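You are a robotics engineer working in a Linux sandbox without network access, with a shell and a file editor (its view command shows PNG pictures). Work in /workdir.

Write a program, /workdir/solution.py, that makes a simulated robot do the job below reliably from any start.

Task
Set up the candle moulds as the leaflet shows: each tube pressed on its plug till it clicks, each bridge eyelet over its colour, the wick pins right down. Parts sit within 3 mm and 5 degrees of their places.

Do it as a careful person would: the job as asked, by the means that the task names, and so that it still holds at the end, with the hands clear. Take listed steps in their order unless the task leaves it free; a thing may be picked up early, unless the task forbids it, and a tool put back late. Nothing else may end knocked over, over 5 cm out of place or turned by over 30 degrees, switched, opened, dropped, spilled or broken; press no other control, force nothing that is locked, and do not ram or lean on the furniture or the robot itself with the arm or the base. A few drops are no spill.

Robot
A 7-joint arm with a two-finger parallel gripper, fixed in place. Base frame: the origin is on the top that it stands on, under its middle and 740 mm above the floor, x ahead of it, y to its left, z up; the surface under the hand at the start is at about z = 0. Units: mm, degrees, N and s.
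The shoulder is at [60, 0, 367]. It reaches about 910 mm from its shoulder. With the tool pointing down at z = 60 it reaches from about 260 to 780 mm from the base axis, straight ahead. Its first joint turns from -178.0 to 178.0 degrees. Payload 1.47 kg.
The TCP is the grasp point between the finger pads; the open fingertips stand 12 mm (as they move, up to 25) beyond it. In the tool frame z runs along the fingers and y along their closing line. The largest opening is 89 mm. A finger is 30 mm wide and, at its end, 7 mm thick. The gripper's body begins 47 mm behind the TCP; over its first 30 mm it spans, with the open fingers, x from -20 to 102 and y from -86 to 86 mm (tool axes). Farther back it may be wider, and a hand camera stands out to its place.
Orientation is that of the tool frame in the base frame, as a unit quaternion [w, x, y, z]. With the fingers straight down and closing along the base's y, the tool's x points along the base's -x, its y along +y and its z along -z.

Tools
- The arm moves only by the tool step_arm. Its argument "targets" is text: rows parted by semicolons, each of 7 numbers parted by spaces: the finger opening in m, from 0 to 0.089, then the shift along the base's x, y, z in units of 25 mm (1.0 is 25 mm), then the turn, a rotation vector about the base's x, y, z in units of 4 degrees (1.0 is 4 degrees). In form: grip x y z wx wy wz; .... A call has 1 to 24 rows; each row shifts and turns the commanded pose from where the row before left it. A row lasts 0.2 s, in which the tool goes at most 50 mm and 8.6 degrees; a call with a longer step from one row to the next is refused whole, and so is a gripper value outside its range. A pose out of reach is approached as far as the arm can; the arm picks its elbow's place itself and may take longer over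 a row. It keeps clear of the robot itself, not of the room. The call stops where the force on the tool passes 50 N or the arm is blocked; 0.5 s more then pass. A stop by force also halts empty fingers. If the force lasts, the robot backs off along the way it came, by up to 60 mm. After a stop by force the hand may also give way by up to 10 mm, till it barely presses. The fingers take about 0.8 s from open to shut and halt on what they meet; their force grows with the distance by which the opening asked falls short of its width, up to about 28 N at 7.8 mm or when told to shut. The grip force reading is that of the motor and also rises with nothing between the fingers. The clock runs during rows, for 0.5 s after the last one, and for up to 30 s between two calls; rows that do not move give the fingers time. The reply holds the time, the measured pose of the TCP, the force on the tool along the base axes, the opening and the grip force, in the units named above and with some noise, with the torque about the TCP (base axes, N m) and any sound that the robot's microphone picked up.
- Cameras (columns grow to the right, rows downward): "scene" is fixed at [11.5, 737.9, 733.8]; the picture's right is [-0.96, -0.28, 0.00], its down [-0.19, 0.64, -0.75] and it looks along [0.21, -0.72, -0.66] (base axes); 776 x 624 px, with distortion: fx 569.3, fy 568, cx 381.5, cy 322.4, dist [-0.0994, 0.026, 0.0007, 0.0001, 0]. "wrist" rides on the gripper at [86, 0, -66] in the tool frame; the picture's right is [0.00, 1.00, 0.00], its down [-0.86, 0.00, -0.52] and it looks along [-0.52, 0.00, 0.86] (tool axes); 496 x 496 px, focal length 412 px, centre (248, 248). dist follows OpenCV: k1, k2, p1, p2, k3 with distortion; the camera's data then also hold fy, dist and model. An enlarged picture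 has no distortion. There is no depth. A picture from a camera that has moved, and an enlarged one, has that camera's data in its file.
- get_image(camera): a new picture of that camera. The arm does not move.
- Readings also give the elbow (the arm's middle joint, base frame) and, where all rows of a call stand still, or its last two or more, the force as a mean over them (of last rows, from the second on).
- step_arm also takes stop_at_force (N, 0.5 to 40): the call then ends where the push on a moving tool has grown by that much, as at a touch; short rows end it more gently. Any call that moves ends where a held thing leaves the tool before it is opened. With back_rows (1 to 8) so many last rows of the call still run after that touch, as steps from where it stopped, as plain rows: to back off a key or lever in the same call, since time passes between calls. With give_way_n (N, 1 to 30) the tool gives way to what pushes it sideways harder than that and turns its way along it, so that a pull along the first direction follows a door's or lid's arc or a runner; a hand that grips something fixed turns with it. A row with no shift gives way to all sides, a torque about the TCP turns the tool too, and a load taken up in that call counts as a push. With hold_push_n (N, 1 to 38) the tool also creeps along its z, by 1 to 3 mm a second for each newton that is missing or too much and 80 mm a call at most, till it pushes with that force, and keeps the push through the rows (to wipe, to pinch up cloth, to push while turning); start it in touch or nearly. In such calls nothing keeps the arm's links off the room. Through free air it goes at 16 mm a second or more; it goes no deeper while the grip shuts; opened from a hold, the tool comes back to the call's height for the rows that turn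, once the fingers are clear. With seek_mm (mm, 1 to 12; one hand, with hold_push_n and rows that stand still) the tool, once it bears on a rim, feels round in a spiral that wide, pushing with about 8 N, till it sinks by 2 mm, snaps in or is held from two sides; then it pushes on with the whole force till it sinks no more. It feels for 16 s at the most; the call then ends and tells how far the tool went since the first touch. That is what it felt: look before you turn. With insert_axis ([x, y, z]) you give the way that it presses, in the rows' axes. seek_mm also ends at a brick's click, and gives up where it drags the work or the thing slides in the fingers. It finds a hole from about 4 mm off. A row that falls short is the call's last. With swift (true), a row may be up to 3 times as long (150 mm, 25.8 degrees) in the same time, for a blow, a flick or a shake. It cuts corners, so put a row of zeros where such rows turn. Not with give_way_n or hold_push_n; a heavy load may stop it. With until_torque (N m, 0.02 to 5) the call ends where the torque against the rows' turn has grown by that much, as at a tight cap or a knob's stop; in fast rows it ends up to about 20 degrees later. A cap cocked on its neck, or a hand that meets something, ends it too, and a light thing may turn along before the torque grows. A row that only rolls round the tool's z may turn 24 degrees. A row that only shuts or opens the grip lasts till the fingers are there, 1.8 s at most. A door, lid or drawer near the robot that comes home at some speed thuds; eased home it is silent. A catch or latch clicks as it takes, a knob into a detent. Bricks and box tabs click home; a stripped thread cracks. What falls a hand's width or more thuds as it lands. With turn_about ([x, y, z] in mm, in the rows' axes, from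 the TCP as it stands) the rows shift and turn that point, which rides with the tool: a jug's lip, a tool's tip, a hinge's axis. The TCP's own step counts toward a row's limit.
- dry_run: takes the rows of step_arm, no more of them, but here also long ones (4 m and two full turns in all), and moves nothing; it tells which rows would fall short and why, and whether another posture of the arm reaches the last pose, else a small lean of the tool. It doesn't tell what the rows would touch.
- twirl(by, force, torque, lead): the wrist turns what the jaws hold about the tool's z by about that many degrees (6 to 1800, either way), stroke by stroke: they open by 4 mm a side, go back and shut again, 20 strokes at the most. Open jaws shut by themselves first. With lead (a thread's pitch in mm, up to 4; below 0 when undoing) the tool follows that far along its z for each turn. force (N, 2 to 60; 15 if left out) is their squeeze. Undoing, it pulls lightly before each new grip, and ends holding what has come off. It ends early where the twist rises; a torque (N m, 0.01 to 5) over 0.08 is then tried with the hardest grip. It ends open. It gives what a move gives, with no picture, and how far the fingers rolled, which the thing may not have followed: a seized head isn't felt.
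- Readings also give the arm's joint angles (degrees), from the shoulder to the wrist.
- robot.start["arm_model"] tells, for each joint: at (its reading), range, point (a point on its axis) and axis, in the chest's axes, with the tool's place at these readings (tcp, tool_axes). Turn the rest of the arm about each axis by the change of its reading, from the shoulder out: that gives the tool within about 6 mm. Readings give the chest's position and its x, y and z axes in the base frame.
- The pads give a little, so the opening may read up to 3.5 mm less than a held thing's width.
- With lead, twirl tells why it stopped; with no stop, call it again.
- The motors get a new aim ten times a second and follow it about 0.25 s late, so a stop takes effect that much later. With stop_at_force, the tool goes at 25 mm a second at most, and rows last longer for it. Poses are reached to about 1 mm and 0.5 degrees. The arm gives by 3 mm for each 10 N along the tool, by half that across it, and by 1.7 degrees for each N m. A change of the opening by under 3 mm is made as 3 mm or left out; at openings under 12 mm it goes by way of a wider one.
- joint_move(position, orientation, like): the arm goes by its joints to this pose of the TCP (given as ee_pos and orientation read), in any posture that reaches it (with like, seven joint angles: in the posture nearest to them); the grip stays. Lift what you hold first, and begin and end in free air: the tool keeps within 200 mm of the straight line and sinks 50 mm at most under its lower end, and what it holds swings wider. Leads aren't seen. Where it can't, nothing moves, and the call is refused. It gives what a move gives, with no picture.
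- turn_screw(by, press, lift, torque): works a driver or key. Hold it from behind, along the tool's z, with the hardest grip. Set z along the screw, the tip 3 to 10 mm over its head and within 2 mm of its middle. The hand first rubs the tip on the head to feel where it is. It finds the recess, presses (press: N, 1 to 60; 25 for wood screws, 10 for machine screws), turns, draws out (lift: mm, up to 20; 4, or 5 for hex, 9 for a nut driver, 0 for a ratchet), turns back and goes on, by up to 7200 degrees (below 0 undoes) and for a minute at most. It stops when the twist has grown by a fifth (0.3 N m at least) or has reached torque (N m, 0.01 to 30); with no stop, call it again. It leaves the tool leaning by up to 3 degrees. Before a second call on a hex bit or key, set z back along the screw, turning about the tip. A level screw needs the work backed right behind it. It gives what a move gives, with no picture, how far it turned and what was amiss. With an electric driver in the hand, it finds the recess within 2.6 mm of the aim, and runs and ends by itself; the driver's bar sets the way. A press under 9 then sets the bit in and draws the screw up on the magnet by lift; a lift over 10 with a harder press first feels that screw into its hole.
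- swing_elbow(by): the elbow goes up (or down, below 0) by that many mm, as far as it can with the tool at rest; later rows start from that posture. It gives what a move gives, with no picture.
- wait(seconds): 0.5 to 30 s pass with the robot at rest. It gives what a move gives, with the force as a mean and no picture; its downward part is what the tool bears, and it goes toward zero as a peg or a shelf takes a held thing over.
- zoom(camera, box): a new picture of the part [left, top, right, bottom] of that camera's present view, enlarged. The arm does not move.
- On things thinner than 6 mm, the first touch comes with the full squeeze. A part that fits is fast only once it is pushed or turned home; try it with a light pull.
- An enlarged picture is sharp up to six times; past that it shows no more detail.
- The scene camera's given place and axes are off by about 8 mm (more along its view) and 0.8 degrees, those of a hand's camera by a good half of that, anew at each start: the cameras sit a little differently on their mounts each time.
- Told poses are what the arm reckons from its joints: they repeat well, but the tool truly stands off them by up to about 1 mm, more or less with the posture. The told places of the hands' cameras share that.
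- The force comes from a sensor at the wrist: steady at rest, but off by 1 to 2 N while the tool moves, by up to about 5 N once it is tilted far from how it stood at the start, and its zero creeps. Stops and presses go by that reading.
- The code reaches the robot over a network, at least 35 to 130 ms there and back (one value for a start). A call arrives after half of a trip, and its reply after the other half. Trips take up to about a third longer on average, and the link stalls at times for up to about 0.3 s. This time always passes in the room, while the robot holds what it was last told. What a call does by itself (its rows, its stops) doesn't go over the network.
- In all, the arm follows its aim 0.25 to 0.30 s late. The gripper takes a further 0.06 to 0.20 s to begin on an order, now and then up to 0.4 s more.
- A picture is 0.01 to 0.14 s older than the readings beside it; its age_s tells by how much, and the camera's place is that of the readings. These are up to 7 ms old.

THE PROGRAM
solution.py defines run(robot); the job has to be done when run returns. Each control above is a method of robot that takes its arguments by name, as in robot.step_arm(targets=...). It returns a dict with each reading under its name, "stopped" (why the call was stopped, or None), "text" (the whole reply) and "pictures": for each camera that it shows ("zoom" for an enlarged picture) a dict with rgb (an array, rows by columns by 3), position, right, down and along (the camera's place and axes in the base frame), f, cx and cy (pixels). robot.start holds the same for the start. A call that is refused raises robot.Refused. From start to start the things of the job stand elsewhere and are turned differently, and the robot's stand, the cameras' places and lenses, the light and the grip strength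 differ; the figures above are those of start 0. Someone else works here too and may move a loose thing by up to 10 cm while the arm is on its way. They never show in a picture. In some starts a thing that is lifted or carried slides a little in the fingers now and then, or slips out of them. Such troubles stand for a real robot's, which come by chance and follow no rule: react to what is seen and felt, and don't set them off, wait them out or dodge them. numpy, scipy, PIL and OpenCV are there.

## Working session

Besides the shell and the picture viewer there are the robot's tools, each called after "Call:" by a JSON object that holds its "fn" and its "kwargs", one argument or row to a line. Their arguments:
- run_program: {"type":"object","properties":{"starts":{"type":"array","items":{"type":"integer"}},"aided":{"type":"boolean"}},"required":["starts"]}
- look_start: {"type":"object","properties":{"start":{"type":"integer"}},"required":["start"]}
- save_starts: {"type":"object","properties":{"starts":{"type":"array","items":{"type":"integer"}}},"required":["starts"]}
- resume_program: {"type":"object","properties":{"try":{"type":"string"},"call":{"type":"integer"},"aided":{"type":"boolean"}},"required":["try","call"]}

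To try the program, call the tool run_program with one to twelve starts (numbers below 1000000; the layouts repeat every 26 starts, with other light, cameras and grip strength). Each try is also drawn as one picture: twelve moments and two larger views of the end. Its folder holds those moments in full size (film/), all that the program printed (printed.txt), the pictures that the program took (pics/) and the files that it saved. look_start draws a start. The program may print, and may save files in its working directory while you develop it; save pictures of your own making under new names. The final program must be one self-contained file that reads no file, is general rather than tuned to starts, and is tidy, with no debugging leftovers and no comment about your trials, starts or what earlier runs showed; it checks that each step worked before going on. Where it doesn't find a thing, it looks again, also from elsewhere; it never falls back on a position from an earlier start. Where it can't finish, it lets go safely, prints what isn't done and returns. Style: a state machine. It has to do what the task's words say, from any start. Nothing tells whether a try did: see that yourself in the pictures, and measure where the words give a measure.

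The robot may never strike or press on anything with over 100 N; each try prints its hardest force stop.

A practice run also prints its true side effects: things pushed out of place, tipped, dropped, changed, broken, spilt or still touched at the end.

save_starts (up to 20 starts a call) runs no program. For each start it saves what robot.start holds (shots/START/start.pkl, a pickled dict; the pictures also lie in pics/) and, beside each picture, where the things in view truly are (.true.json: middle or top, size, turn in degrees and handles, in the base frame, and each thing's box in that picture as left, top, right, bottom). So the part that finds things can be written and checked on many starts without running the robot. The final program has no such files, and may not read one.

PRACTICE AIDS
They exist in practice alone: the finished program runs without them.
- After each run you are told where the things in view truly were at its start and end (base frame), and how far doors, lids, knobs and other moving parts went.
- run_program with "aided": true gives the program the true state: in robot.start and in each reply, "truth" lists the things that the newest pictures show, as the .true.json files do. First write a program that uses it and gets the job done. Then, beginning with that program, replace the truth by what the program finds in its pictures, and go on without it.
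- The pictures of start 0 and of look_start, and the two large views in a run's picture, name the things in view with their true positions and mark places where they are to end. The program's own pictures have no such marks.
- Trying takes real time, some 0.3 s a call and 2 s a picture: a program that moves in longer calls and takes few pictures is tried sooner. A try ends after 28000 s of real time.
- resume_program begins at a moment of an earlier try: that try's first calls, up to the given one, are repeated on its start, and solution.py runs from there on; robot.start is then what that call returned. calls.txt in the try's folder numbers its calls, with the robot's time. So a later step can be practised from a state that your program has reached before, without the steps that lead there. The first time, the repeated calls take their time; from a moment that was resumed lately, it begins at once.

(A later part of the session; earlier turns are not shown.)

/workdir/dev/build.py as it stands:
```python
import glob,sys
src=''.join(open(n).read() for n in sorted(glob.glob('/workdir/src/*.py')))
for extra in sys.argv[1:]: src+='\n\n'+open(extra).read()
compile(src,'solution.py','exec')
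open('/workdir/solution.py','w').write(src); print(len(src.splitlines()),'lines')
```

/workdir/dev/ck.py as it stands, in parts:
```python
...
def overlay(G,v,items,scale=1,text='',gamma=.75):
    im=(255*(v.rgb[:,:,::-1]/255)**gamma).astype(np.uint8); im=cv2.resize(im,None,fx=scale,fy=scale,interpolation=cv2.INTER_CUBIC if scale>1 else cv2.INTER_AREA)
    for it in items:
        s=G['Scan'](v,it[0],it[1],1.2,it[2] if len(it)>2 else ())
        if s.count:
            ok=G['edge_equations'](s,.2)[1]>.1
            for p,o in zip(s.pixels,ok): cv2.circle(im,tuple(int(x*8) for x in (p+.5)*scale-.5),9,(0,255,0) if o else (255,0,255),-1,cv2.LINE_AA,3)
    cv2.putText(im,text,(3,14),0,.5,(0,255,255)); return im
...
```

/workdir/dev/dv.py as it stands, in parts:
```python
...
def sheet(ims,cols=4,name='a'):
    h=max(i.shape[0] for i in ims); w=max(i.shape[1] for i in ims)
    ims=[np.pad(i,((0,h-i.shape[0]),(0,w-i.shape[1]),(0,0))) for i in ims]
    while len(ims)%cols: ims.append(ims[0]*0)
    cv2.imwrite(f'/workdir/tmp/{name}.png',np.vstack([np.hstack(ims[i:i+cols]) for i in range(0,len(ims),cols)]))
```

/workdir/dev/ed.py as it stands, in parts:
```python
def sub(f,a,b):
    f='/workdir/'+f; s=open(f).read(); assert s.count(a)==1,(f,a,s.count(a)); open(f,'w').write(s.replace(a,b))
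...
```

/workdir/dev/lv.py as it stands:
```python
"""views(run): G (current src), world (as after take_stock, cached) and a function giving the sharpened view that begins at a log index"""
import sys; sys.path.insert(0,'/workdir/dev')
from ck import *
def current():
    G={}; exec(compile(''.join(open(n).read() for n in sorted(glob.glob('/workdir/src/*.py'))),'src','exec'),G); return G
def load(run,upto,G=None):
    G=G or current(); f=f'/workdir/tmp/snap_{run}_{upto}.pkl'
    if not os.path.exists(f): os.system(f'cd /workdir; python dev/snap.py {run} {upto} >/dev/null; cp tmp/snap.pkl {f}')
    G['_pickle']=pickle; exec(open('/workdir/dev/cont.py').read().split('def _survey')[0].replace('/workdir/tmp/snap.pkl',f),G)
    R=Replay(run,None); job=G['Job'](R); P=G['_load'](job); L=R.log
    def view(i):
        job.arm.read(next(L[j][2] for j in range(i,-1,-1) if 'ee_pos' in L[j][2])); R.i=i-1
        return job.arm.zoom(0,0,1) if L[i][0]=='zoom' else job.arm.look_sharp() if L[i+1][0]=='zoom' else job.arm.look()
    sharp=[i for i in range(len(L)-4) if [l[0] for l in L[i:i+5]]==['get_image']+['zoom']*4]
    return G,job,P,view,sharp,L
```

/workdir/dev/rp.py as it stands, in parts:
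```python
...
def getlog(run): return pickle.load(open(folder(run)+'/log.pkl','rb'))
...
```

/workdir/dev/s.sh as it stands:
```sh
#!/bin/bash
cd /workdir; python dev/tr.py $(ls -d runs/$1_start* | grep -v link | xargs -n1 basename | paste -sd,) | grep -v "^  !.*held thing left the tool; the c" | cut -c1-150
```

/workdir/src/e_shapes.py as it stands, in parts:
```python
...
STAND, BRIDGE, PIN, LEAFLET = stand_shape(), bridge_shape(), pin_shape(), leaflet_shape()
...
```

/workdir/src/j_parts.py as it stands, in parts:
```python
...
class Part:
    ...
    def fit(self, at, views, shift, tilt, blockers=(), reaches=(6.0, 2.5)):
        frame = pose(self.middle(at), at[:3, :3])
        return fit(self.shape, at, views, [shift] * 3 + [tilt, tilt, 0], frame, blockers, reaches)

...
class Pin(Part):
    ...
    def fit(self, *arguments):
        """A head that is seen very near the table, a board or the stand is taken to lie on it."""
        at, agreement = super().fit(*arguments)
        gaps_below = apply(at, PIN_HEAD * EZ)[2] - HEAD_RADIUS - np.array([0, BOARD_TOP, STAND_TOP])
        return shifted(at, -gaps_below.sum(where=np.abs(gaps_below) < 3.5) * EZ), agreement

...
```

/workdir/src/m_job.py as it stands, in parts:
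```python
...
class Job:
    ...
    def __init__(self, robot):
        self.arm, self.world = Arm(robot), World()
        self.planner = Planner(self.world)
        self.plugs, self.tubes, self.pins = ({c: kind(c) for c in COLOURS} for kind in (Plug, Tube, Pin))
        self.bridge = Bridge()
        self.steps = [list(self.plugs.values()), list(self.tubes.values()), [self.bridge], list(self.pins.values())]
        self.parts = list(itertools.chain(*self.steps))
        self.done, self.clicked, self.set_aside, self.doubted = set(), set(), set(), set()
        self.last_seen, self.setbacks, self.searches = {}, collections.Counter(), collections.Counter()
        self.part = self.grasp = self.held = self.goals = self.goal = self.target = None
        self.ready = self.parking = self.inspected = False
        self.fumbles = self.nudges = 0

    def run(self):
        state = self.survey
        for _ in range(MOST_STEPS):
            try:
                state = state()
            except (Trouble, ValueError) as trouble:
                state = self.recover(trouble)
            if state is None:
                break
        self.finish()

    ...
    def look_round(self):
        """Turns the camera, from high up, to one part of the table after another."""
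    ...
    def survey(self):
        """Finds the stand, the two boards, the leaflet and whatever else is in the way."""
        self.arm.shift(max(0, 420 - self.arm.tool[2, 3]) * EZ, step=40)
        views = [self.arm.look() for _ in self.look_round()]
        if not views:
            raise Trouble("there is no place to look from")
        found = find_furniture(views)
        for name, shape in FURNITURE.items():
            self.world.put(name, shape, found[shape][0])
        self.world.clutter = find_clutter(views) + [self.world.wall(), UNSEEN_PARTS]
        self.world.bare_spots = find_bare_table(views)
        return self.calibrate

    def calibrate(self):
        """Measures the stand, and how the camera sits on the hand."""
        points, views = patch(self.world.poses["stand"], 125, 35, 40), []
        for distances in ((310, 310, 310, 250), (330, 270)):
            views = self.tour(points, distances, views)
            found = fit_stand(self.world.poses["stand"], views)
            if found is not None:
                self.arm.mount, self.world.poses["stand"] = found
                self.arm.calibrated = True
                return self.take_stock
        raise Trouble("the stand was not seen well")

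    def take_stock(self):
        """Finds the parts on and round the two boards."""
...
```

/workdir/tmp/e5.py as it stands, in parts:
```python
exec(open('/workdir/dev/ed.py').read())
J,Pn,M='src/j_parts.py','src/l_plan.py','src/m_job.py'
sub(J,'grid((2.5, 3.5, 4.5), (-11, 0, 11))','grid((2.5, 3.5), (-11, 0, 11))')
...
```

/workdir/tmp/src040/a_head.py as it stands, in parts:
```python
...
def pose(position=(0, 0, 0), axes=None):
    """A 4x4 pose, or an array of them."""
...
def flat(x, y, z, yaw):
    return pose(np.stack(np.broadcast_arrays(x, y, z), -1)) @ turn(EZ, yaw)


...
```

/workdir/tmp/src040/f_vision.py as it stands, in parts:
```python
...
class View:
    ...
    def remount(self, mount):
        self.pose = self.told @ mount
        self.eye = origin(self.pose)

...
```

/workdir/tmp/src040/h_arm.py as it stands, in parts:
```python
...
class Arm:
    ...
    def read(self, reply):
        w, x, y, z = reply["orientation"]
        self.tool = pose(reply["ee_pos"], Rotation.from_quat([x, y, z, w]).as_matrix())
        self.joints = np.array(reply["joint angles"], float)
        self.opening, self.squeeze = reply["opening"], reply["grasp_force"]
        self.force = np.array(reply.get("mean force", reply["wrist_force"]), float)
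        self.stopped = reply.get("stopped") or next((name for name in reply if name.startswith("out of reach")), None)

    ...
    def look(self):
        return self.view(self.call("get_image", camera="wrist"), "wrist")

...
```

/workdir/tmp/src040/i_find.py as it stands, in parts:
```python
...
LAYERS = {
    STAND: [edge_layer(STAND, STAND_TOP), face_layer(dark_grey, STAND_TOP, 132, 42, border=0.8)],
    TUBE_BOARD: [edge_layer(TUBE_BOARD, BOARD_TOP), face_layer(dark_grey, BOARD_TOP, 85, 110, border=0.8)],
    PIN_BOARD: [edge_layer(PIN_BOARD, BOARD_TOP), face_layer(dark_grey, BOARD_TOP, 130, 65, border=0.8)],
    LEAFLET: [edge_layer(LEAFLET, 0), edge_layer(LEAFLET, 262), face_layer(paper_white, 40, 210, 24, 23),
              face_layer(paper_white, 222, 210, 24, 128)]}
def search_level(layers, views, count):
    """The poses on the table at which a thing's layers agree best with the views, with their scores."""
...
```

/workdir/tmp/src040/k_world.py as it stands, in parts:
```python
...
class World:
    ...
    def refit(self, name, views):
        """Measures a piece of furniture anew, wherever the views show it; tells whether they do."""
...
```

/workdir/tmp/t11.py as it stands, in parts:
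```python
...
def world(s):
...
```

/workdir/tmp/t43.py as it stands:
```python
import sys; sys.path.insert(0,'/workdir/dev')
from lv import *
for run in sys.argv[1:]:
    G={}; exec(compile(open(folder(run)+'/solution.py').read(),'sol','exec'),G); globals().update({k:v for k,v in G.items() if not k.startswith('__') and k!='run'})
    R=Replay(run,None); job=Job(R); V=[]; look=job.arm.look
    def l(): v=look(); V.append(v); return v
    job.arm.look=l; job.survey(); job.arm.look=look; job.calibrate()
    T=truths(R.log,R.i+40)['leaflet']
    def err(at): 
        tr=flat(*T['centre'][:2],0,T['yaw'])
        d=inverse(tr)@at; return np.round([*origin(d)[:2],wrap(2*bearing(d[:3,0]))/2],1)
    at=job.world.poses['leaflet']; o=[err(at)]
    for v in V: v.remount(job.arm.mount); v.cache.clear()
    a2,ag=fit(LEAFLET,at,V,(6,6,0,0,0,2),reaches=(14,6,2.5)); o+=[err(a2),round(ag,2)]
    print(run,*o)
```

```bash
cd /workdir && cat >> tmp/t43.py <<'E'
    if len(sys.argv)==2:
        tr=flat(*T['centre'][:2],0,T['yaw'])@pose((0,-97.5,0))
        a3,ag=fit(LEAFLET,at,V,(12,12,0,0,0,3),reaches=(30,14,6,2.5)); print(err(a3),ag)
        a3,ag=fit(LEAFLET,tr,V,(2,2,0,0,0,1)); print(err(a3),ag)
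        job.world.refit('leaflet',V); print(err(job.world.poses['leaflet']),[(err(a),round(s,2)) for a,s in search_level(LAYERS[LEAFLET],V,3)])
        sheet([overlay(G,v,[(LEAFLET,a2)],.7) for v in V[1:]],2)
E
python tmp/t43.py 040_start68 | head; sed -n 47,80p src/i_find.py
```

```text
040_start68 [  5.  -82.6   3. ] [ -3.9 -77.9  -0.2] 0.47
[ -0.5 -98.   -0.3] 0.9088888888888889
[ -0.5 -98.   -0.3] 0.9088888888888889
[ -0.5 -98.   -0.3] [(array([  1.5, -95.5,   0.5]), np.float64(1.79)), (array([-14.3, 124.6,   0.5]), np.float64(1.35)), (array([  -4.8, -178.7,    3. ]), np.float64(1.04))]
def face_layer(feature, z, half_x, half_y, middle_y=0.0, border=0.0):
    """A rectangle that shows a feature, with a border that does not."""
    x, y = grid(np.arange(-half_x - 21, half_x + 22, 6), np.arange(-half_y - 21, half_y + 22, 6))
    outside = np.maximum(np.abs(x) - half_x, np.abs(y) - half_y)
    weights = 0.8 * (outside < 0) / (outside < 0).sum() - border * (outside > 6) / (outside > 6).sum()
    return feature, z, np.stack([x, y + middle_y, 0 * x], -1), weights, 0


LAYERS = {
    STAND: [edge_layer(STAND, STAND_TOP), face_layer(dark_grey, STAND_TOP, 132, 42, border=0.8)],
    TUBE_BOARD: [edge_layer(TUBE_BOARD, BOARD_TOP), face_layer(dark_grey, BOARD_TOP, 85, 110, border=0.8)],
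    PIN_BOARD: [edge_layer(PIN_BOARD, BOARD_TOP), face_layer(dark_grey, BOARD_TOP, 130, 65, border=0.8)],
    LEAFLET: [edge_layer(LEAFLET, 0), edge_layer(LEAFLET, 262), face_layer(paper_white, 40, 210, 24, 23),
              face_layer(paper_white, 222, 210, 24, 128)]}


def search_level(layers, views, count):
    """The poses on the table at which a thing's layers agree best with the views, with their scores."""
    blur = ndimage.fourier_gaussian(np.ones(MAP_CELLS), 1.0)
    spectra = [(fft.fft2(level_map(views, z, feature)) * blur).astype(np.complex64) for feature, z, *_ in layers]
    best, best_yaw = np.full(MAP_CELLS, -np.inf), np.zeros(MAP_CELLS)
    for yaw in np.arange(0, 360, 2.5):
        product = 0
        for spectrum, (_, _, points, weights, rate) in zip(spectra, layers):
            template = np.zeros(MAP_CELLS, np.complex64)
            cells = np.round(apply(turn(EZ, yaw), points)[:, :2] / CELL).astype(int)
            np.add.at(template, tuple(cells.T), weights * np.exp(1j * rate * np.radians(yaw)))
            product = product + spectrum * fft.fft2(template).conj()
        score = fft.ifft2(product).real
        best_yaw[score > best], best = yaw, np.maximum(score, best)
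    peaks = np.argwhere(best == ndimage.maximum_filter(best, 21))
    peaks = sorted(map(tuple, peaks), key=lambda cell: -best[cell])[:count]
    return [(flat(*(MAP_CORNER + CELL * np.array(cell)), 0, best_yaw[cell]), best[cell]) for cell in peaks]
```

View /workdir/tmp/a.png

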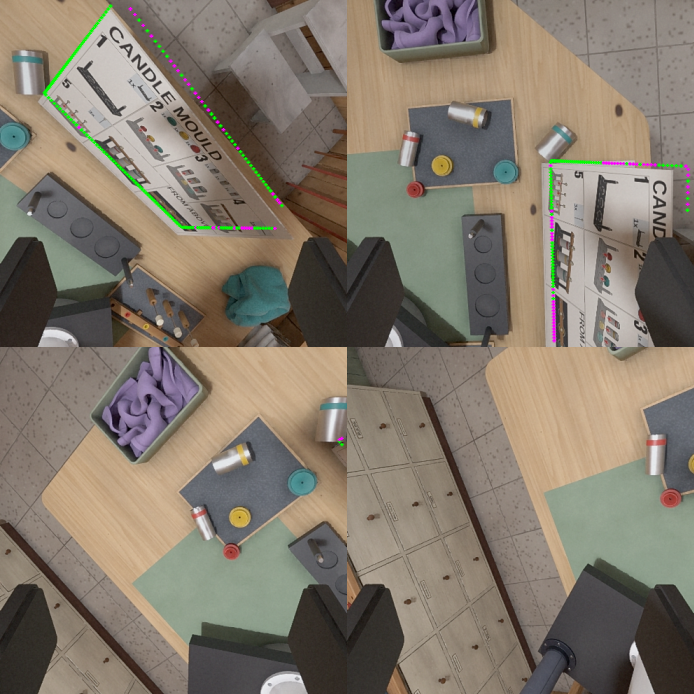

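```bash
cd /workdir && grep -n "cache" src/*.py | cut -c1-110; cat > tmp/e6.py <<'E'
exec(open('/workdir/dev/ed.py').read())
M='src/m_job.py'
sub(M,'''        views = [self.arm.look() for _ in self.look_round()]
''','''        self.overviews = views = [self.arm.look() for _ in self.look_round()]
''')
sub(M,'''        """Measures the stand, and how the camera sits on the hand."""''','''        """Measures the stand, how the camera sits on the hand, and with that the leaflet."""''')
sub(M,'''                self.arm.calibrated = True
''','''                self.arm.calibrated = True
                for view in self.overviews:
                    view.remount(self.arm.mount)
                self.world.refit("leaflet", self.overviews)
''')
sub(M,'self.part = self.grasp = self.held = self.goals = self.goal = self.target = None','self.overviews = self.part = self.grasp = self.held = self.goals = self.goal = self.target = None')
E
python tmp/e6.py; python dev/lint.py; python dev/build.py dev/wrap.py
```

```text
src/f_vision.py:24:        self.cache = {}
src/f_vision.py:55:        if blur not in self.cache:
src/f_vision.py:57:            self.cache[blur] = np.dstack([(r + g + b) / 3, r - g, b - g])
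src/f_vision.py:58:        return self.cache[blur]
src/f_vision.py:63:        out.f, out.middle, out.size, out.cache = 2 * self.f, 2 * self.middle + 0.5, 2 * sel
src/j_parts.py:26:    if colour not in view.cache:
src/j_parts.py:39:        view.cache[colour] = mask.astype(np.float32)
src/j_parts.py:40:    return view.cache[colour]
2402 lines
```

Call:
{"fn": "run_program", "kwargs": {
  "starts": [81,82,94,99,103],
  "aided": true
}}

```text
start 81: the program ran to its end; ended at 915 s after 606 calls; force stops 0; side effects: none; picture: runs/046_start81/film.png
truly, at the start (base frame, mm): candle mould stand middle [463.0, 18.0, 62.0], turned -135.0 degrees; red mould plug middle [591.0, 226.0, 19.0], turned -178.0 degrees; wick pin middle [252.0, -110.0, 63.0], turned -139.0 degrees; yellow mould plug middle [605.0, 121.0, 19.0], turned 62.0 degrees; wick pin middle [207.0, -149.0, 63.0], turned -139.0 degrees; teal mould plug middle [677.0, 89.0, 18.0], turned -32.0 degrees; wick pin middle [161.0, -188.0, 63.0], turned -139.0 degrees; pin bridge middle [162.0, -96.0, 21.0], turned -139.0 degrees; slim mould tube middle [571.0, 294.0, 24.0], turned -58.0 degrees; middle mould tube middle [661.0, 251.0, 43.0], turned -135.0 degrees; stout mould tube middle [714.0, 198.0, 43.0], turned -135.0 degrees; tube board middle [633.0, 216.0, 4.0], turned -135.0 degrees; leaflet middle [633.0, -152.0, 133.0], turned -135.0 degrees; pin board middle [185.0, -122.0, 27.0], turned -139.0 degrees
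truly, at the end (base frame, mm): candle mould stand middle [463.0, 18.0, 62.0], turned -135.0 degrees; red mould plug middle [513.0, 68.0, 31.0], turned -163.0 degrees; wick pin middle [513.0, 68.0, 80.0], turned -135.0 degrees; yellow mould plug middle [467.0, 22.0, 31.0], turned 76.0 degrees; wick pin middle [468.0, 23.0, 80.0], turned -75.0 degrees; teal mould plug middle [417.0, -29.0, 31.0], turned -123.0 degrees; wick pin middle [417.0, -29.0, 80.0], turned -152.0 degrees; pin bridge middle [463.0, 18.0, 113.0], turned -135.0 degrees; slim mould tube middle [513.0, 68.0, 69.0], turned 123.0 degrees; middle mould tube middle [467.0, 22.0, 69.0], turned -135.0 degrees; stout mould tube middle [417.0, -29.0, 69.0], turned -135.0 degrees; pin board middle [185.0, -122.0, 27.0], turned -139.0 degrees; leaflet middle [633.0, -152.0, 133.0], turned -135.0 degrees; tube board middle [633.0, 216.0, 4.0], turned -135.0 degrees
The candle moulds are set up.

start 82: the program ran to its end; ended at 1184 s after 822 calls; force stops 0; side effects: none; picture: runs/046_start82/film.png
truly, at the start (base frame, mm): candle mould stand middle [480.0, 97.0, 62.0], turned -51.0 degrees; red mould plug middle [549.0, 252.0, 19.0], turned -137.0 degrees; wick pin middle [264.0, -124.0, 63.0], turned -135.0 degrees; yellow mould plug middle [601.0, 197.0, 19.0], turned -137.0 degrees; wick pin middle [222.0, -166.0, 63.0], turned -135.0 degrees; teal mould plug middle [654.0, 121.0, 19.0], turned -31.0 degrees; wick pin middle [179.0, -209.0, 63.0], turned -135.0 degrees; pin bridge middle [173.0, -117.0, 21.0], turned -135.0 degrees; slim mould tube middle [590.0, 323.0, 24.0], turned -81.0 degrees; middle mould tube middle [650.0, 258.0, 28.0], turned 179.0 degrees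; stout mould tube middle [718.0, 204.0, 43.0], turned -137.0 degrees; tube board middle [637.0, 224.0, 4.0], turned -137.0 degrees
truly, at the end (base frame, mm): candle mould stand middle [480.0, 97.0, 62.0], turned -51.0 degrees; red mould plug middle [437.0, 151.0, 31.0], turned -88.0 degrees; wick pin middle [437.0, 151.0, 80.0], turned 174.0 degrees; yellow mould plug middle [477.0, 102.0, 31.0], turned -145.0 degrees; wick pin middle [476.0, 102.0, 80.0], turned -126.0 degrees; teal mould plug middle [521.0, 45.0, 31.0], turned -96.0 degrees; wick pin middle [522.0, 46.0, 80.0], turned -129.0 degrees; pin bridge middle [480.0, 97.0, 113.0], turned -51.0 degrees; slim mould tube middle [437.0, 151.0, 69.0], turned 140.0 degrees; middle mould tube middle [477.0, 102.0, 69.0], turned 57.0 degrees; stout mould tube middle [521.0, 45.0, 69.0], turned -143.0 degrees; tube board middle [637.0, 224.0, 4.0], turned -137.0 degrees; pin board middle [198.0, -141.0, 27.0], turned -135.0 degrees
The candle moulds are set up.

start 94: the program ran to its end; ended at 1194 s after 827 calls; force stops 0; side effects: none; picture: runs/046_start94/film.png
truly, at the start (base frame, mm): candle mould stand middle [279.0, -88.0, 62.0], turned -136.0 degrees; red mould plug middle [324.0, 146.0, 19.0], turned 54.0 degrees; wick pin middle [88.0, -230.0, 63.0], turned -136.0 degrees; yellow mould plug middle [402.0, 133.0, 19.0], turned -166.0 degrees; wick pin middle [45.0, -272.0, 63.0], turned -136.0 degrees; teal mould plug middle [479.0, 22.0, 19.0], turned -118.0 degrees; wick pin middle [2.0, -313.0, 63.0], turned -136.0 degrees; pin bridge middle [-3.0, -221.0, 21.0], turned -136.0 degrees; slim mould tube middle [385.0, 209.0, 24.0], turned -67.0 degrees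; middle mould tube middle [520.0, 155.0, 28.0], turned -156.0 degrees; stout mould tube middle [589.0, -16.0, 24.0], turned 89.0 degrees; leaflet middle [449.0, -234.0, 133.0], turned -138.0 degrees; teal t-shirt middle [19.0, -533.0, 30.0], its own corners (two of the hem, then the upper outer ends) [[-31.0, -506.0, 1.0], [22.0, -470.0, 1.0], [74.0, -452.0, 1.0], [38.0, -577.0, 1.0]], the middle of its top edge [47.0, -488.0, 33.0], 21% lying open; pin board middle [21.0, -246.0, 27.0], turned -136.0 degrees
truly, at the end (base frame, mm): candle mould stand middle [279.0, -88.0, 62.0], turned -136.0 degrees; red mould plug middle [330.0, -41.0, 31.0], turned 96.0 degrees; wick pin middle [331.0, -41.0, 80.0], turned -137.0 degrees; yellow mould plug middle [283.0, -84.0, 31.0], turned -166.0 degrees; wick pin middle [284.0, -85.0, 80.0], turned -136.0 degrees; teal mould plug middle [232.0, -134.0, 31.0], turned 89.0 degrees; wick pin middle [232.0, -135.0, 80.0], turned -137.0 degrees; pin bridge middle [280.0, -89.0, 113.0], turned -137.0 degrees; slim mould tube middle [330.0, -41.0, 69.0], turned 129.0 degrees; middle mould tube middle [283.0, -84.0, 69.0], turned -80.0 degrees; stout mould tube middle [232.0, -134.0, 69.0], turned 85.0 degrees; tube board middle [462.0, 130.0, 4.0], turned -135.0 degrees; leaflet middle [448.0, -235.0, 133.0], turned -138.0 degrees; pin board middle [21.0, -246.0, 27.0], turned -136.0 degrees
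The candle moulds are set up.

start 99: the program ran to its end; ended at 947 s after 645 calls; force stops 0; side effects: none; picture: runs/046_start99/film.png
truly, at the start (base frame, mm): candle mould stand middle [459.0, 73.0, 62.0], turned -69.0 degrees; red mould plug middle [580.0, 254.0, 19.0], turned -168.0 degrees; wick pin middle [241.0, -98.0, 63.0], turned -129.0 degrees; yellow mould plug middle [598.0, 187.0, 19.0], turned -135.0 degrees; wick pin middle [203.0, -145.0, 63.0], turned -129.0 degrees; teal mould plug middle [683.0, 90.0, 17.0], turned 126.0 degrees; wick pin middle [165.0, -191.0, 63.0], turned -129.0 degrees; pin bridge middle [150.0, -101.0, 21.0], turned -129.0 degrees; slim mould tube middle [608.0, 304.0, 43.0], turned -135.0 degrees; middle mould tube middle [660.0, 218.0, 28.0], turned -145.0 degrees; stout mould tube middle [707.0, 170.0, 32.0], turned -29.0 degrees; leaflet middle [568.0, -196.0, 133.0], turned -138.0 degrees; pin board middle [177.0, -123.0, 27.0], turned -129.0 degrees; tube board middle [633.0, 216.0, 4.0], turned -135.0 degrees
truly, at the end (base frame, mm): candle mould stand middle [459.0, 73.0, 62.0], turned -69.0 degrees; red mould plug middle [434.0, 139.0, 31.0], turned -115.0 degrees; wick pin middle [434.0, 139.0, 80.0], turned -98.0 degrees; yellow mould plug middle [457.0, 79.0, 31.0], turned -128.0 degrees; wick pin middle [457.0, 80.0, 80.0], turned -69.0 degrees; teal mould plug middle [483.0, 12.0, 31.0], turned 133.0 degrees; wick pin middle [483.0, 12.0, 80.0], turned -129.0 degrees; pin bridge middle [459.0, 74.0, 113.0], turned -68.0 degrees; slim mould tube middle [434.0, 139.0, 69.0], turned -99.0 degrees; middle mould tube middle [457.0, 79.0, 69.0], turned 3.0 degrees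; stout mould tube middle [483.0, 12.0, 69.0], turned 102.0 degrees; leaflet middle [568.0, -196.0, 133.0], turned -138.0 degrees; pin board middle [177.0, -123.0, 27.0], turned -129.0 degrees; tube board middle [633.0, 216.0, 4.0], turned -135.0 degrees
The candle moulds are set up.

start 103: the program ran to its end; ended at 1084 s after 751 calls; force stops 0; side effects: none; picture: runs/046_start103/film.png
truly, at the start (base frame, mm): candle mould stand middle [308.0, 241.0, 62.0], turned -2.0 degrees; red mould plug middle [174.0, 432.0, 17.0], turned -162.0 degrees; wick pin middle [245.0, 5.0, 63.0], turned -83.0 degrees; yellow mould plug middle [290.0, 455.0, 19.0], turned -90.0 degrees; wick pin middle [253.0, -54.0, 63.0], turned -83.0 degrees; teal mould plug middle [386.0, 430.0, 19.0], turned 60.0 degrees; wick pin middle [261.0, -114.0, 63.0], turned -83.0 degrees; pin bridge middle [184.0, -62.0, 21.0], turned -83.0 degrees; slim mould tube middle [219.0, 508.0, 24.0], turned 9.0 degrees; middle mould tube middle [272.0, 536.0, 28.0], turned -9.0 degrees; stout mould tube middle [527.0, 486.0, 24.0], turned 149.0 degrees; leaflet middle [555.0, 240.0, 133.0], turned -90.0 degrees; pin board middle [219.0, -58.0, 27.0], turned -83.0 degrees; teal t-shirt middle [440.0, -263.0, 30.0], its own corners (two of the hem, then the upper outer ends) [[386.0, -279.0, 1.0], [399.0, -217.0, 1.0], [422.0, -167.0, 1.0], [485.0, -280.0, 1.0]], the middle of its top edge [428.0, -212.0, 33.0], 21% lying open
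truly, at the end (base frame, mm): candle mould stand middle [308.0, 241.0, 62.0], turned -2.0 degrees; red mould plug middle [238.0, 245.0, 31.0], turned 147.0 degrees; wick pin middle [239.0, 245.0, 80.0], turned -77.0 degrees; yellow mould plug middle [302.0, 242.0, 31.0], turned -93.0 degrees; wick pin middle [303.0, 242.0, 80.0], turned -78.0 degrees; teal mould plug middle [374.0, 239.0, 31.0], turned -2.0 degrees; wick pin middle [375.0, 239.0, 80.0], turned -78.0 degrees; pin bridge middle [308.0, 242.0, 113.0], turned -2.0 degrees; slim mould tube middle [238.0, 245.0, 69.0], turned 75.0 degrees; middle mould tube middle [302.0, 242.0, 69.0], turned 112.0 degrees; stout mould tube middle [374.0, 239.0, 69.0], turned 5.0 degrees; pin board middle [219.0, -58.0, 27.0], turned -83.0 degrees; leaflet middle [555.0, 240.0, 133.0], turned -90.0 degrees; teal t-shirt middle [440.0, -263.0, 30.0], its own corners (two of the hem, then the upper outer ends) [[386.0, -279.0, 1.0], [399.0, -217.0, 1.0], [422.0, -167.0, 1.0], [485.0, -280.0, 1.0]], the middle of its top edge [428.0, -212.0, 33.0], 21% lying open
The candle moulds are set up.
```

```bash
cd /workdir; dev/s.sh 046 2>&1 | cut -c1-190 | head -70
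```

```text
== 046_start103
50 111s take_stock  missing ['teal tube']
  !refused joint_move it found no way there; nothing moved
98 167s search teal tube
416 604s take teal tube park open=47.9 lean=15
FINAL  red:2,0 yel:1,0 tea:0,0 sli:2,0 mid:1,0 sto:0,0 pin:1,0 pin:2,-1 pin:1,-1 pin:1,-1
end 1084s real 1420s calls 752
== 046_start81
FINAL  red:1,0 yel:0,0 tea:1,0 sli:1,0 mid:0,0 sto:1,0 pin:0,0 pin:1,-1 pin:1,-1 pin:1,-1
end 915s real 1255s calls 607
== 046_start82
104 173s take teal plug open=45.9 lean=0 TROUBLE the arm stopped on its way: stopped in row 8: the held thing left the tool; the commanded pose is now
118 204s search teal plug
533 769s carry bridge TROUBLE the arm stopped on its way: stopped in row 10: the held thing left the tool; the commanded pose is now the measured one
  !533 heard thud F=[0.6, 0.3, -1.0]
561 818s search bridge
631 899s aim bridge TROUBLE the bridge has slid in the fingers [0.93 d[0.4,-0.8,-4.2] r2.3] [0.93 d[0.4,-0.8,-4.2] r2.3]
FINAL  red:1,0 yel:1,0 tea:1,0 sli:1,0 mid:1,0 sto:1,0 pin:0,0 pin:1,-1 pin:0,-1 pin:1,-1
end 1184s real 1534s calls 823
== 046_start94
52 114s take_stock  missing ['teal tube']
93 167s search teal tube
128 205s take red tube park open=31.1 lean=14
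FINAL  red:2,0 yel:0,0 tea:1,0 sli:2,0 mid:0,0 sto:1,0 pin:1,0 pin:2,-1 pin:1,-1 pin:1,-1
end 1194s real 1552s calls 828
== 046_start99
FINAL  red:1,0 yel:0,0 tea:1,0 sli:1,0 mid:0,0 sto:1,0 pin:1,0 pin:1,-1 pin:1,-1 pin:1,-1
end 947s real 1284s calls 646
```

```bash
cd /workdir; cat > dev/mv.py <<'E'
"""python dev/mv.py NNN : when the furniture moved"""
import sys,glob; sys.path.insert(0,'/workdir/dev')
from rp import *
for f in sorted(glob.glob(f'/workdir/runs/{sys.argv[1]}*/log.pkl')):
    run=f.split('/')[-2]; L=getlog(run); last={}; o=[]
    for i,(n,k,r) in enumerate(L):
        for t in r.get('truth',[]):
            nm=t['name']
            if nm not in('leaflet','pin board','tube board','candle mould stand'): continue
            c=tuple(map(int,t['centre']))
            if nm in last and c!=last[nm][1]: o.append(f'{nm} {last[nm][0]}->{i} {c}')
            last[nm]=(i,c)
    if o: print(run,*o[:6],sep=' | ')
E
python dev/mv.py 0[34] | head -20 | cut -c1-260; python dev/tr.py 046_start94 all | grep "teal tube" | cut -c1-120 | head
```

```text
034_start23 | candle mould stand 389->390 (270, -94, 62)
036_start9 | pin board 545->546 (21, -248, 27)
038_start11 | pin board 635->636 (56, -212, 27)
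038_start12 | candle mould stand 705->706 (315, -69, 62)
039_start19 | pin board 699->700 (56, -212, 27)
039_start20 | pin board 607->608 (56, -212, 27)
040_start68 | leaflet 473->474 (448, -235, 133) | leaflet 474->475 (447, -236, 133)
046_start94 | leaflet 512->513 (449, -235, 133) | leaflet 513->514 (448, -235, 133)
52 114s take_stock  missing ['teal tube']
93 167s search teal tube
494 711s reach teal tube [0.97 d[0.3,0.2,0.6] r0.3]
504 734s take teal tube open=47.7 lean=15
517 783s carry teal tube [0.88 d[-0.2,-0.2,0.1] r0.0]
552 783s aim teal tube [0.94 d[-0.0,-0.5,-0.0] r0.1] [0.94 d[-0.0,-0.5,-0.0] r0.1]
553 792s put teal tube h=1.8 calls=6
559 796s let_go teal tube [0.97 d[0.6,-0.1,1.7] r0.1]
562 835s finish_part teal tube F=20 lean=1 q5=-1 [0.97 d[0.0,0.6,0.5] r0.1]
```

```bash
cd /workdir && sed -i 's/except (Trouble, ValueError) as trouble/except (Trouble, ValueError, LookupError) as trouble/' src/m_job.py && python dev/lint.py; python dev/build.py; grep -n -i "open(\|truth\|pickle\|trial\|debug\|start [0-9]\|run [0-9]" solution.py | cut -c1-140 | head -20; cp solution.py tmp/plain047.py
```

```text
2327 lines
767:        trials = np.stack([postures(tools[:, None], np.arange(-160, 161, 8.0)) for tools in stops])
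768:        costs = awkwardness(trials).mean(0) + np.nan_to_num(np.abs(trials - trials[0]).max((0, -1)) / 30) ** 2
773:            costs[fresh] += crowding(self.arm_gaps(trials[:, fresh])).max(0)
776:        return trials[0, rows, costs.argmin(1)], costs.min(1)
1100:    trials = [(guess, fit_all(guess)) for guess in (at, at @ turn(EZ, 180))]
1101:    at, fits = max(trials, key=lambda trial: max(agreement for _, agreement in trial[1]))
2018:        self.world.poses["pin board"], found = max(map(in_holders, boards), key=lambda trial: len(trial[1]))
```

Call:
{"fn": "run_program", "kwargs": {
  "starts": [1000,1001,1002,1003,1004]
}}

```text
start 1000: the program ran to its end; ended at 1222 s after 842 calls; force stops 0; side effects: none; picture: runs/047_start1000/film.png
truly, at the start (base frame, mm): candle mould stand middle [315.0, -68.0, 62.0], turned -138.0 degrees; red mould plug middle [403.0, 170.0, 19.0], turned -135.0 degrees; wick pin middle [123.0, -195.0, 63.0], turned -135.0 degrees; yellow mould plug middle [419.0, 97.0, 19.0], turned 28.0 degrees; wick pin middle [80.0, -237.0, 63.0], turned -135.0 degrees; teal mould plug middle [509.0, 64.0, 19.0], turned -135.0 degrees; slim mould tube middle [447.0, 256.0, 24.0], turned -126.0 degrees; middle mould tube middle [527.0, 186.0, 28.0], turned -85.0 degrees; stout mould tube middle [607.0, 72.0, 29.0], turned -52.0 degrees; leaflet middle [481.0, -224.0, 133.0], turned -135.0 degrees; teal t-shirt middle [54.0, -497.0, 30.0], its own corners (two of the hem, then the upper outer ends) [[5.0, -471.0, 1.0], [58.0, -435.0, 1.0], [109.0, -417.0, 1.0], [73.0, -541.0, 1.0]], the middle of its top edge [82.0, -453.0, 33.0], 21% lying open; pin board middle [57.0, -212.0, 27.0], turned -135.0 degrees
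truly, at the end (base frame, mm): candle mould stand middle [315.0, -69.0, 62.0], turned -138.0 degrees; red mould plug middle [368.0, -22.0, 31.0], turned -96.0 degrees; wick pin middle [368.0, -21.0, 80.0], turned -138.0 degrees; yellow mould plug middle [320.0, -65.0, 31.0], turned 40.0 degrees; wick pin middle [321.0, -65.0, 80.0], turned -137.0 degrees; teal mould plug middle [266.0, -113.0, 31.0], turned 147.0 degrees; wick pin middle [267.0, -113.0, 80.0], turned -139.0 degrees; pin bridge middle [316.0, -69.0, 113.0], turned -138.0 degrees; slim mould tube middle [368.0, -22.0, 69.0], turned 53.0 degrees; middle mould tube middle [320.0, -65.0, 69.0], turned 113.0 degrees; stout mould tube middle [266.0, -113.0, 69.0], turned -157.0 degrees; tube board middle [491.0, 145.0, 4.0], turned -135.0 degrees; leaflet middle [481.0, -224.0, 133.0], turned -135.0 degrees; pin board middle [56.0, -212.0, 27.0], turned -135.0 degrees
Setback: the fingers did not get the red plug
The candle moulds are set up.

start 1001: the program ran to its end; ended at 1059 s after 755 calls; force stops 0; side effects: none; picture: runs/047_start1001/film.png
truly, at the start (base frame, mm): candle mould stand middle [323.0, -366.0, 62.0], turned -95.0 degrees; red mould plug middle [228.0, -207.0, 15.0], turned 24.0 degrees; wick pin middle [249.0, -601.0, 63.0], turned -84.0 degrees; yellow mould plug middle [293.0, -136.0, 19.0], turned -82.0 degrees; wick pin middle [256.0, -660.0, 63.0], turned -84.0 degrees; teal mould plug middle [362.0, -167.0, 19.0], turned -89.0 degrees; wick pin middle [263.0, -720.0, 63.0], turned -84.0 degrees; pin bridge middle [187.0, -667.0, 21.0], turned -84.0 degrees; slim mould tube middle [212.0, -119.0, 24.0], turned -44.0 degrees; middle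 mould tube middle [280.0, -47.0, 43.0], turned -82.0 degrees; stout mould tube middle [350.0, -61.0, 32.0], turned -83.0 degrees
truly, at the end (base frame, mm): candle mould stand middle [323.0, -366.0, 62.0], turned -95.0 degrees; red mould plug middle [329.0, -297.0, 31.0], turned 158.0 degrees; wick pin middle [329.0, -296.0, 80.0], turned -80.0 degrees; yellow mould plug middle [324.0, -360.0, 31.0], turned -87.0 degrees; wick pin middle [323.0, -360.0, 80.0], turned -81.0 degrees; teal mould plug middle [317.0, -432.0, 31.0], turned 160.0 degrees; wick pin middle [317.0, -432.0, 80.0], turned 38.0 degrees; pin bridge middle [323.0, -366.0, 113.0], turned -95.0 degrees; slim mould tube middle [329.0, -297.0, 69.0], turned -161.0 degrees; middle mould tube middle [324.0, -360.0, 69.0], turned -87.0 degrees; stout mould tube middle [317.0, -432.0, 69.0], turned 150.0 degrees; leaflet middle [553.0, -366.0, 133.0], turned -89.0 degrees; tube board middle [292.0, -91.0, 4.0], turned -82.0 degrees
Setback: the red tube has slid in the fingers
Setback: the bridge has slid in the fingers
The candle moulds are set up.

start 1002: the program ran to its end; ended at 1374 s after 964 calls; force stops 0; side effects: none; picture: runs/047_start1002/film.png
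truly, at the start (base frame, mm): candle mould stand middle [277.0, 6.0, 62.0], turned -88.0 degrees; red mould plug middle [173.0, 149.0, 16.0], turned -120.0 degrees; wick pin middle [184.0, -251.0, 63.0], turned -81.0 degrees; yellow mould plug middle [252.0, 216.0, 19.0], turned 8.0 degrees; wick pin middle [193.0, -310.0, 63.0], turned -81.0 degrees; teal mould plug middle [359.0, 204.0, 19.0], turned 89.0 degrees; wick pin middle [203.0, -369.0, 63.0], turned -81.0 degrees; pin bridge middle [125.0, -320.0, 21.0], turned -81.0 degrees; middle mould tube middle [253.0, 293.0, 28.0], turned -126.0 degrees; stout mould tube middle [344.0, 298.0, 32.0], turned 169.0 degrees; pin board middle [159.0, -315.0, 27.0], turned -81.0 degrees; leaflet middle [485.0, -84.0, 133.0], turned -96.0 degrees; teal t-shirt middle [390.0, -513.0, 30.0], its own corners (two of the hem, then the upper outer ends) [[336.0, -529.0, 1.0], [349.0, -467.0, 1.0], [372.0, -417.0, 1.0], [435.0, -531.0, 1.0]], the middle of its top edge [378.0, -462.0, 33.0], 21% lying open
truly, at the end (base frame, mm): candle mould stand middle [277.0, 6.0, 62.0], turned -88.0 degrees; red mould plug middle [275.0, 76.0, 31.0], turned -133.0 degrees; wick pin middle [274.0, 75.0, 80.0], turned -74.0 degrees; yellow mould plug middle [277.0, 12.0, 31.0], turned 8.0 degrees; wick pin middle [276.0, 11.0, 80.0], turned -72.0 degrees; teal mould plug middle [280.0, -59.0, 31.0], turned 16.0 degrees; wick pin middle [279.0, -60.0, 80.0], turned -90.0 degrees; pin bridge middle [277.0, 6.0, 113.0], turned -88.0 degrees; slim mould tube middle [275.0, 76.0, 69.0], turned 78.0 degrees; middle mould tube middle [277.0, 12.0, 69.0], turned 9.0 degrees; stout mould tube middle [280.0, -59.0, 69.0], turned 26.0 degrees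; pin board middle [159.0, -315.0, 27.0], turned -81.0 degrees; leaflet middle [485.0, -84.0, 133.0], turned -96.0 degrees; tube board middle [245.0, 250.0, 4.0], turned -90.0 degrees
Setback: the fingers did not get the yellow plug
The candle moulds are set up.

start 1003: the program ran to its end; ended at 2013 s after 1854 calls; force stops 0; side effects: none; picture: runs/047_start1003/film.png
truly, at the start (base frame, mm): candle mould stand middle [326.0, -69.0, 62.0], turned -138.0 degrees; red mould plug middle [376.0, 191.0, 19.0], turned -21.0 degrees; wick pin middle [123.0, -195.0, 63.0], turned -135.0 degrees; yellow mould plug middle [425.0, 97.0, 19.0], turned -149.0 degrees; wick pin middle [80.0, -237.0, 63.0], turned -135.0 degrees; teal mould plug middle [542.0, 37.0, 19.0], turned 94.0 degrees; wick pin middle [38.0, -279.0, 63.0], turned -135.0 degrees; pin bridge middle [32.0, -187.0, 21.0], turned -135.0 degrees; slim mould tube middle [446.0, 198.0, 24.0], turned -106.0 degrees; middle mould tube middle [519.0, 215.0, 28.0], turned -111.0 degrees; stout mould tube middle [593.0, 134.0, 32.0], turned -9.0 degrees; leaflet middle [491.0, -223.0, 133.0], turned -135.0 degrees; teal t-shirt middle [54.0, -497.0, 30.0], its own corners (two of the hem, then the upper outer ends) [[5.0, -471.0, 1.0], [58.0, -435.0, 1.0], [109.0, -417.0, 1.0], [73.0, -541.0, 1.0]], the middle of its top edge [82.0, -453.0, 33.0], 21% lying open; pin board middle [57.0, -212.0, 27.0], turned -135.0 degrees
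truly, at the end (base frame, mm): candle mould stand middle [326.0, -69.0, 62.0], turned -138.0 degrees; red mould plug middle [376.0, 191.0, 19.0], turned -21.0 degrees; wick pin middle [123.0, -195.0, 63.0], turned -135.0 degrees; yellow mould plug middle [331.0, -64.0, 31.0], turned -153.0 degrees; wick pin middle [80.0, -237.0, 63.0], turned -135.0 degrees; teal mould plug middle [277.0, -114.0, 31.0], turned 0.0 degrees; wick pin middle [38.0, -279.0, 63.0], turned -135.0 degrees; pin bridge middle [32.0, -187.0, 21.0], turned -135.0 degrees; slim mould tube middle [299.0, 331.0, 35.0], turned 15.0 degrees; middle mould tube middle [300.0, 210.0, 35.0], turned 41.0 degrees; stout mould tube middle [420.0, 300.0, 35.0], turned 81.0 degrees; pin board middle [57.0, -212.0, 27.0], turned -135.0 degrees; teal t-shirt middle [54.0, -497.0, 30.0], its own corners (two of the hem, then the upper outer ends) [[5.0, -471.0, 1.0], [58.0, -435.0, 1.0], [109.0, -417.0, 1.0], [73.0, -541.0, 1.0]], the middle of its top edge [82.0, -450.0, 33.0], 21% lying open; banded pack of sheets middle [-186.0, -689.0, 215.0], turned 133.0 degrees; banded pack of sheets middle [-187.0, -687.0, 265.0], turned 138.0 degrees; leaflet middle [491.0, -223.0, 133.0], turned -135.0 degrees
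Setback: the red plug cannot be taken where it lies
Not done: red plug, red tube, yellow tube, teal tube, bridge, wick pin (red), wick pin (yellow), wick pin (teal).

start 1004: the program ran to its end; ended at 1152 s after 758 calls; force stops 1, the hardest at 50 N; side effects: none; picture: runs/047_start1004/film.png
truly, at the start (base frame, mm): candle mould stand middle [279.0, -88.0, 62.0], turned -136.0 degrees; red mould plug middle [324.0, 146.0, 19.0], turned 54.0 degrees; wick pin middle [88.0, -230.0, 63.0], turned -136.0 degrees; yellow mould plug middle [402.0, 133.0, 19.0], turned -166.0 degrees; wick pin middle [45.0, -272.0, 63.0], turned -136.0 degrees; teal mould plug middle [479.0, 22.0, 19.0], turned -118.0 degrees; wick pin middle [2.0, -313.0, 63.0], turned -136.0 degrees; pin bridge middle [-3.0, -221.0, 21.0], turned -136.0 degrees; slim mould tube middle [385.0, 209.0, 24.0], turned -67.0 degrees; middle mould tube middle [520.0, 155.0, 28.0], turned -156.0 degrees; stout mould tube middle [589.0, -16.0, 24.0], turned 89.0 degrees; leaflet middle [449.0, -235.0, 133.0], turned -138.0 degrees
truly, at the end (base frame, mm): candle mould stand middle [279.0, -88.0, 62.0], turned -136.0 degrees; red mould plug middle [330.0, -40.0, 31.0], turned -68.0 degrees; wick pin middle [330.0, -41.0, 80.0], turned -137.0 degrees; yellow mould plug middle [284.0, -84.0, 31.0], turned -167.0 degrees; wick pin middle [283.0, -84.0, 80.0], turned -137.0 degrees; teal mould plug middle [231.0, -134.0, 31.0], turned 89.0 degrees; wick pin middle [232.0, -134.0, 80.0], turned -47.0 degrees; pin bridge middle [279.0, -89.0, 113.0], turned -137.0 degrees; slim mould tube middle [330.0, -40.0, 69.0], turned 130.0 degrees; middle mould tube middle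 [284.0, -84.0, 69.0], turned -80.0 degrees; stout mould tube middle [231.0, -134.0, 69.0], turned 86.0 degrees; tube board middle [462.0, 130.0, 4.0], turned -135.0 degrees; leaflet middle [447.0, -236.0, 133.0], turned -138.0 degrees; pin board middle [21.0, -246.0, 27.0], turned -136.0 degrees
The candle moulds are set up.
```

```bash
cd /workdir
ls runs/047_start1003; cat runs/047_start1003/printed.txt | head -5; ls runs/047_start1003/pics | wc -l; ls runs/047_start1003/pics | grep png | sed -n '28,60p' | tr '\n' ' '; grep -n -i "stop" runs/047_start1004/calls.txt | head -5 | cut -c1-200
```

```text
calls.txt
film
film.png
pics
printed.txt
solution.py
Setback: the red plug cannot be taken where it lies
Not done: red plug, red tube, yellow tube, teal tube, bridge, wick pin (red), wick pin (yellow), wick pin (teal).
1992
062_wrist.png 063_zoom.png 064_zoom.png 065_zoom.png 066_zoom.png 071_wrist.png 072_zoom.png 073_zoom.png 074_zoom.png 075_zoom.png 082_wrist.png 083_zoom.png 084_zoom.png 085_zoom.png 086_zoom.png 091_wrist.png 092_zoom.png 093_zoom.png 094_zoom.png 095_zoom.png 099_wrist.png 1004_zoom.png 100_zoom.png 1016_zoom.png 101_zoom.png 1028_zoom.png 102_zoom.png 103_zoom.png 1059_zoom.png 1072_zoom.png 1083_zoom.png 1105_wrist.png 1106_zoom.png 
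```

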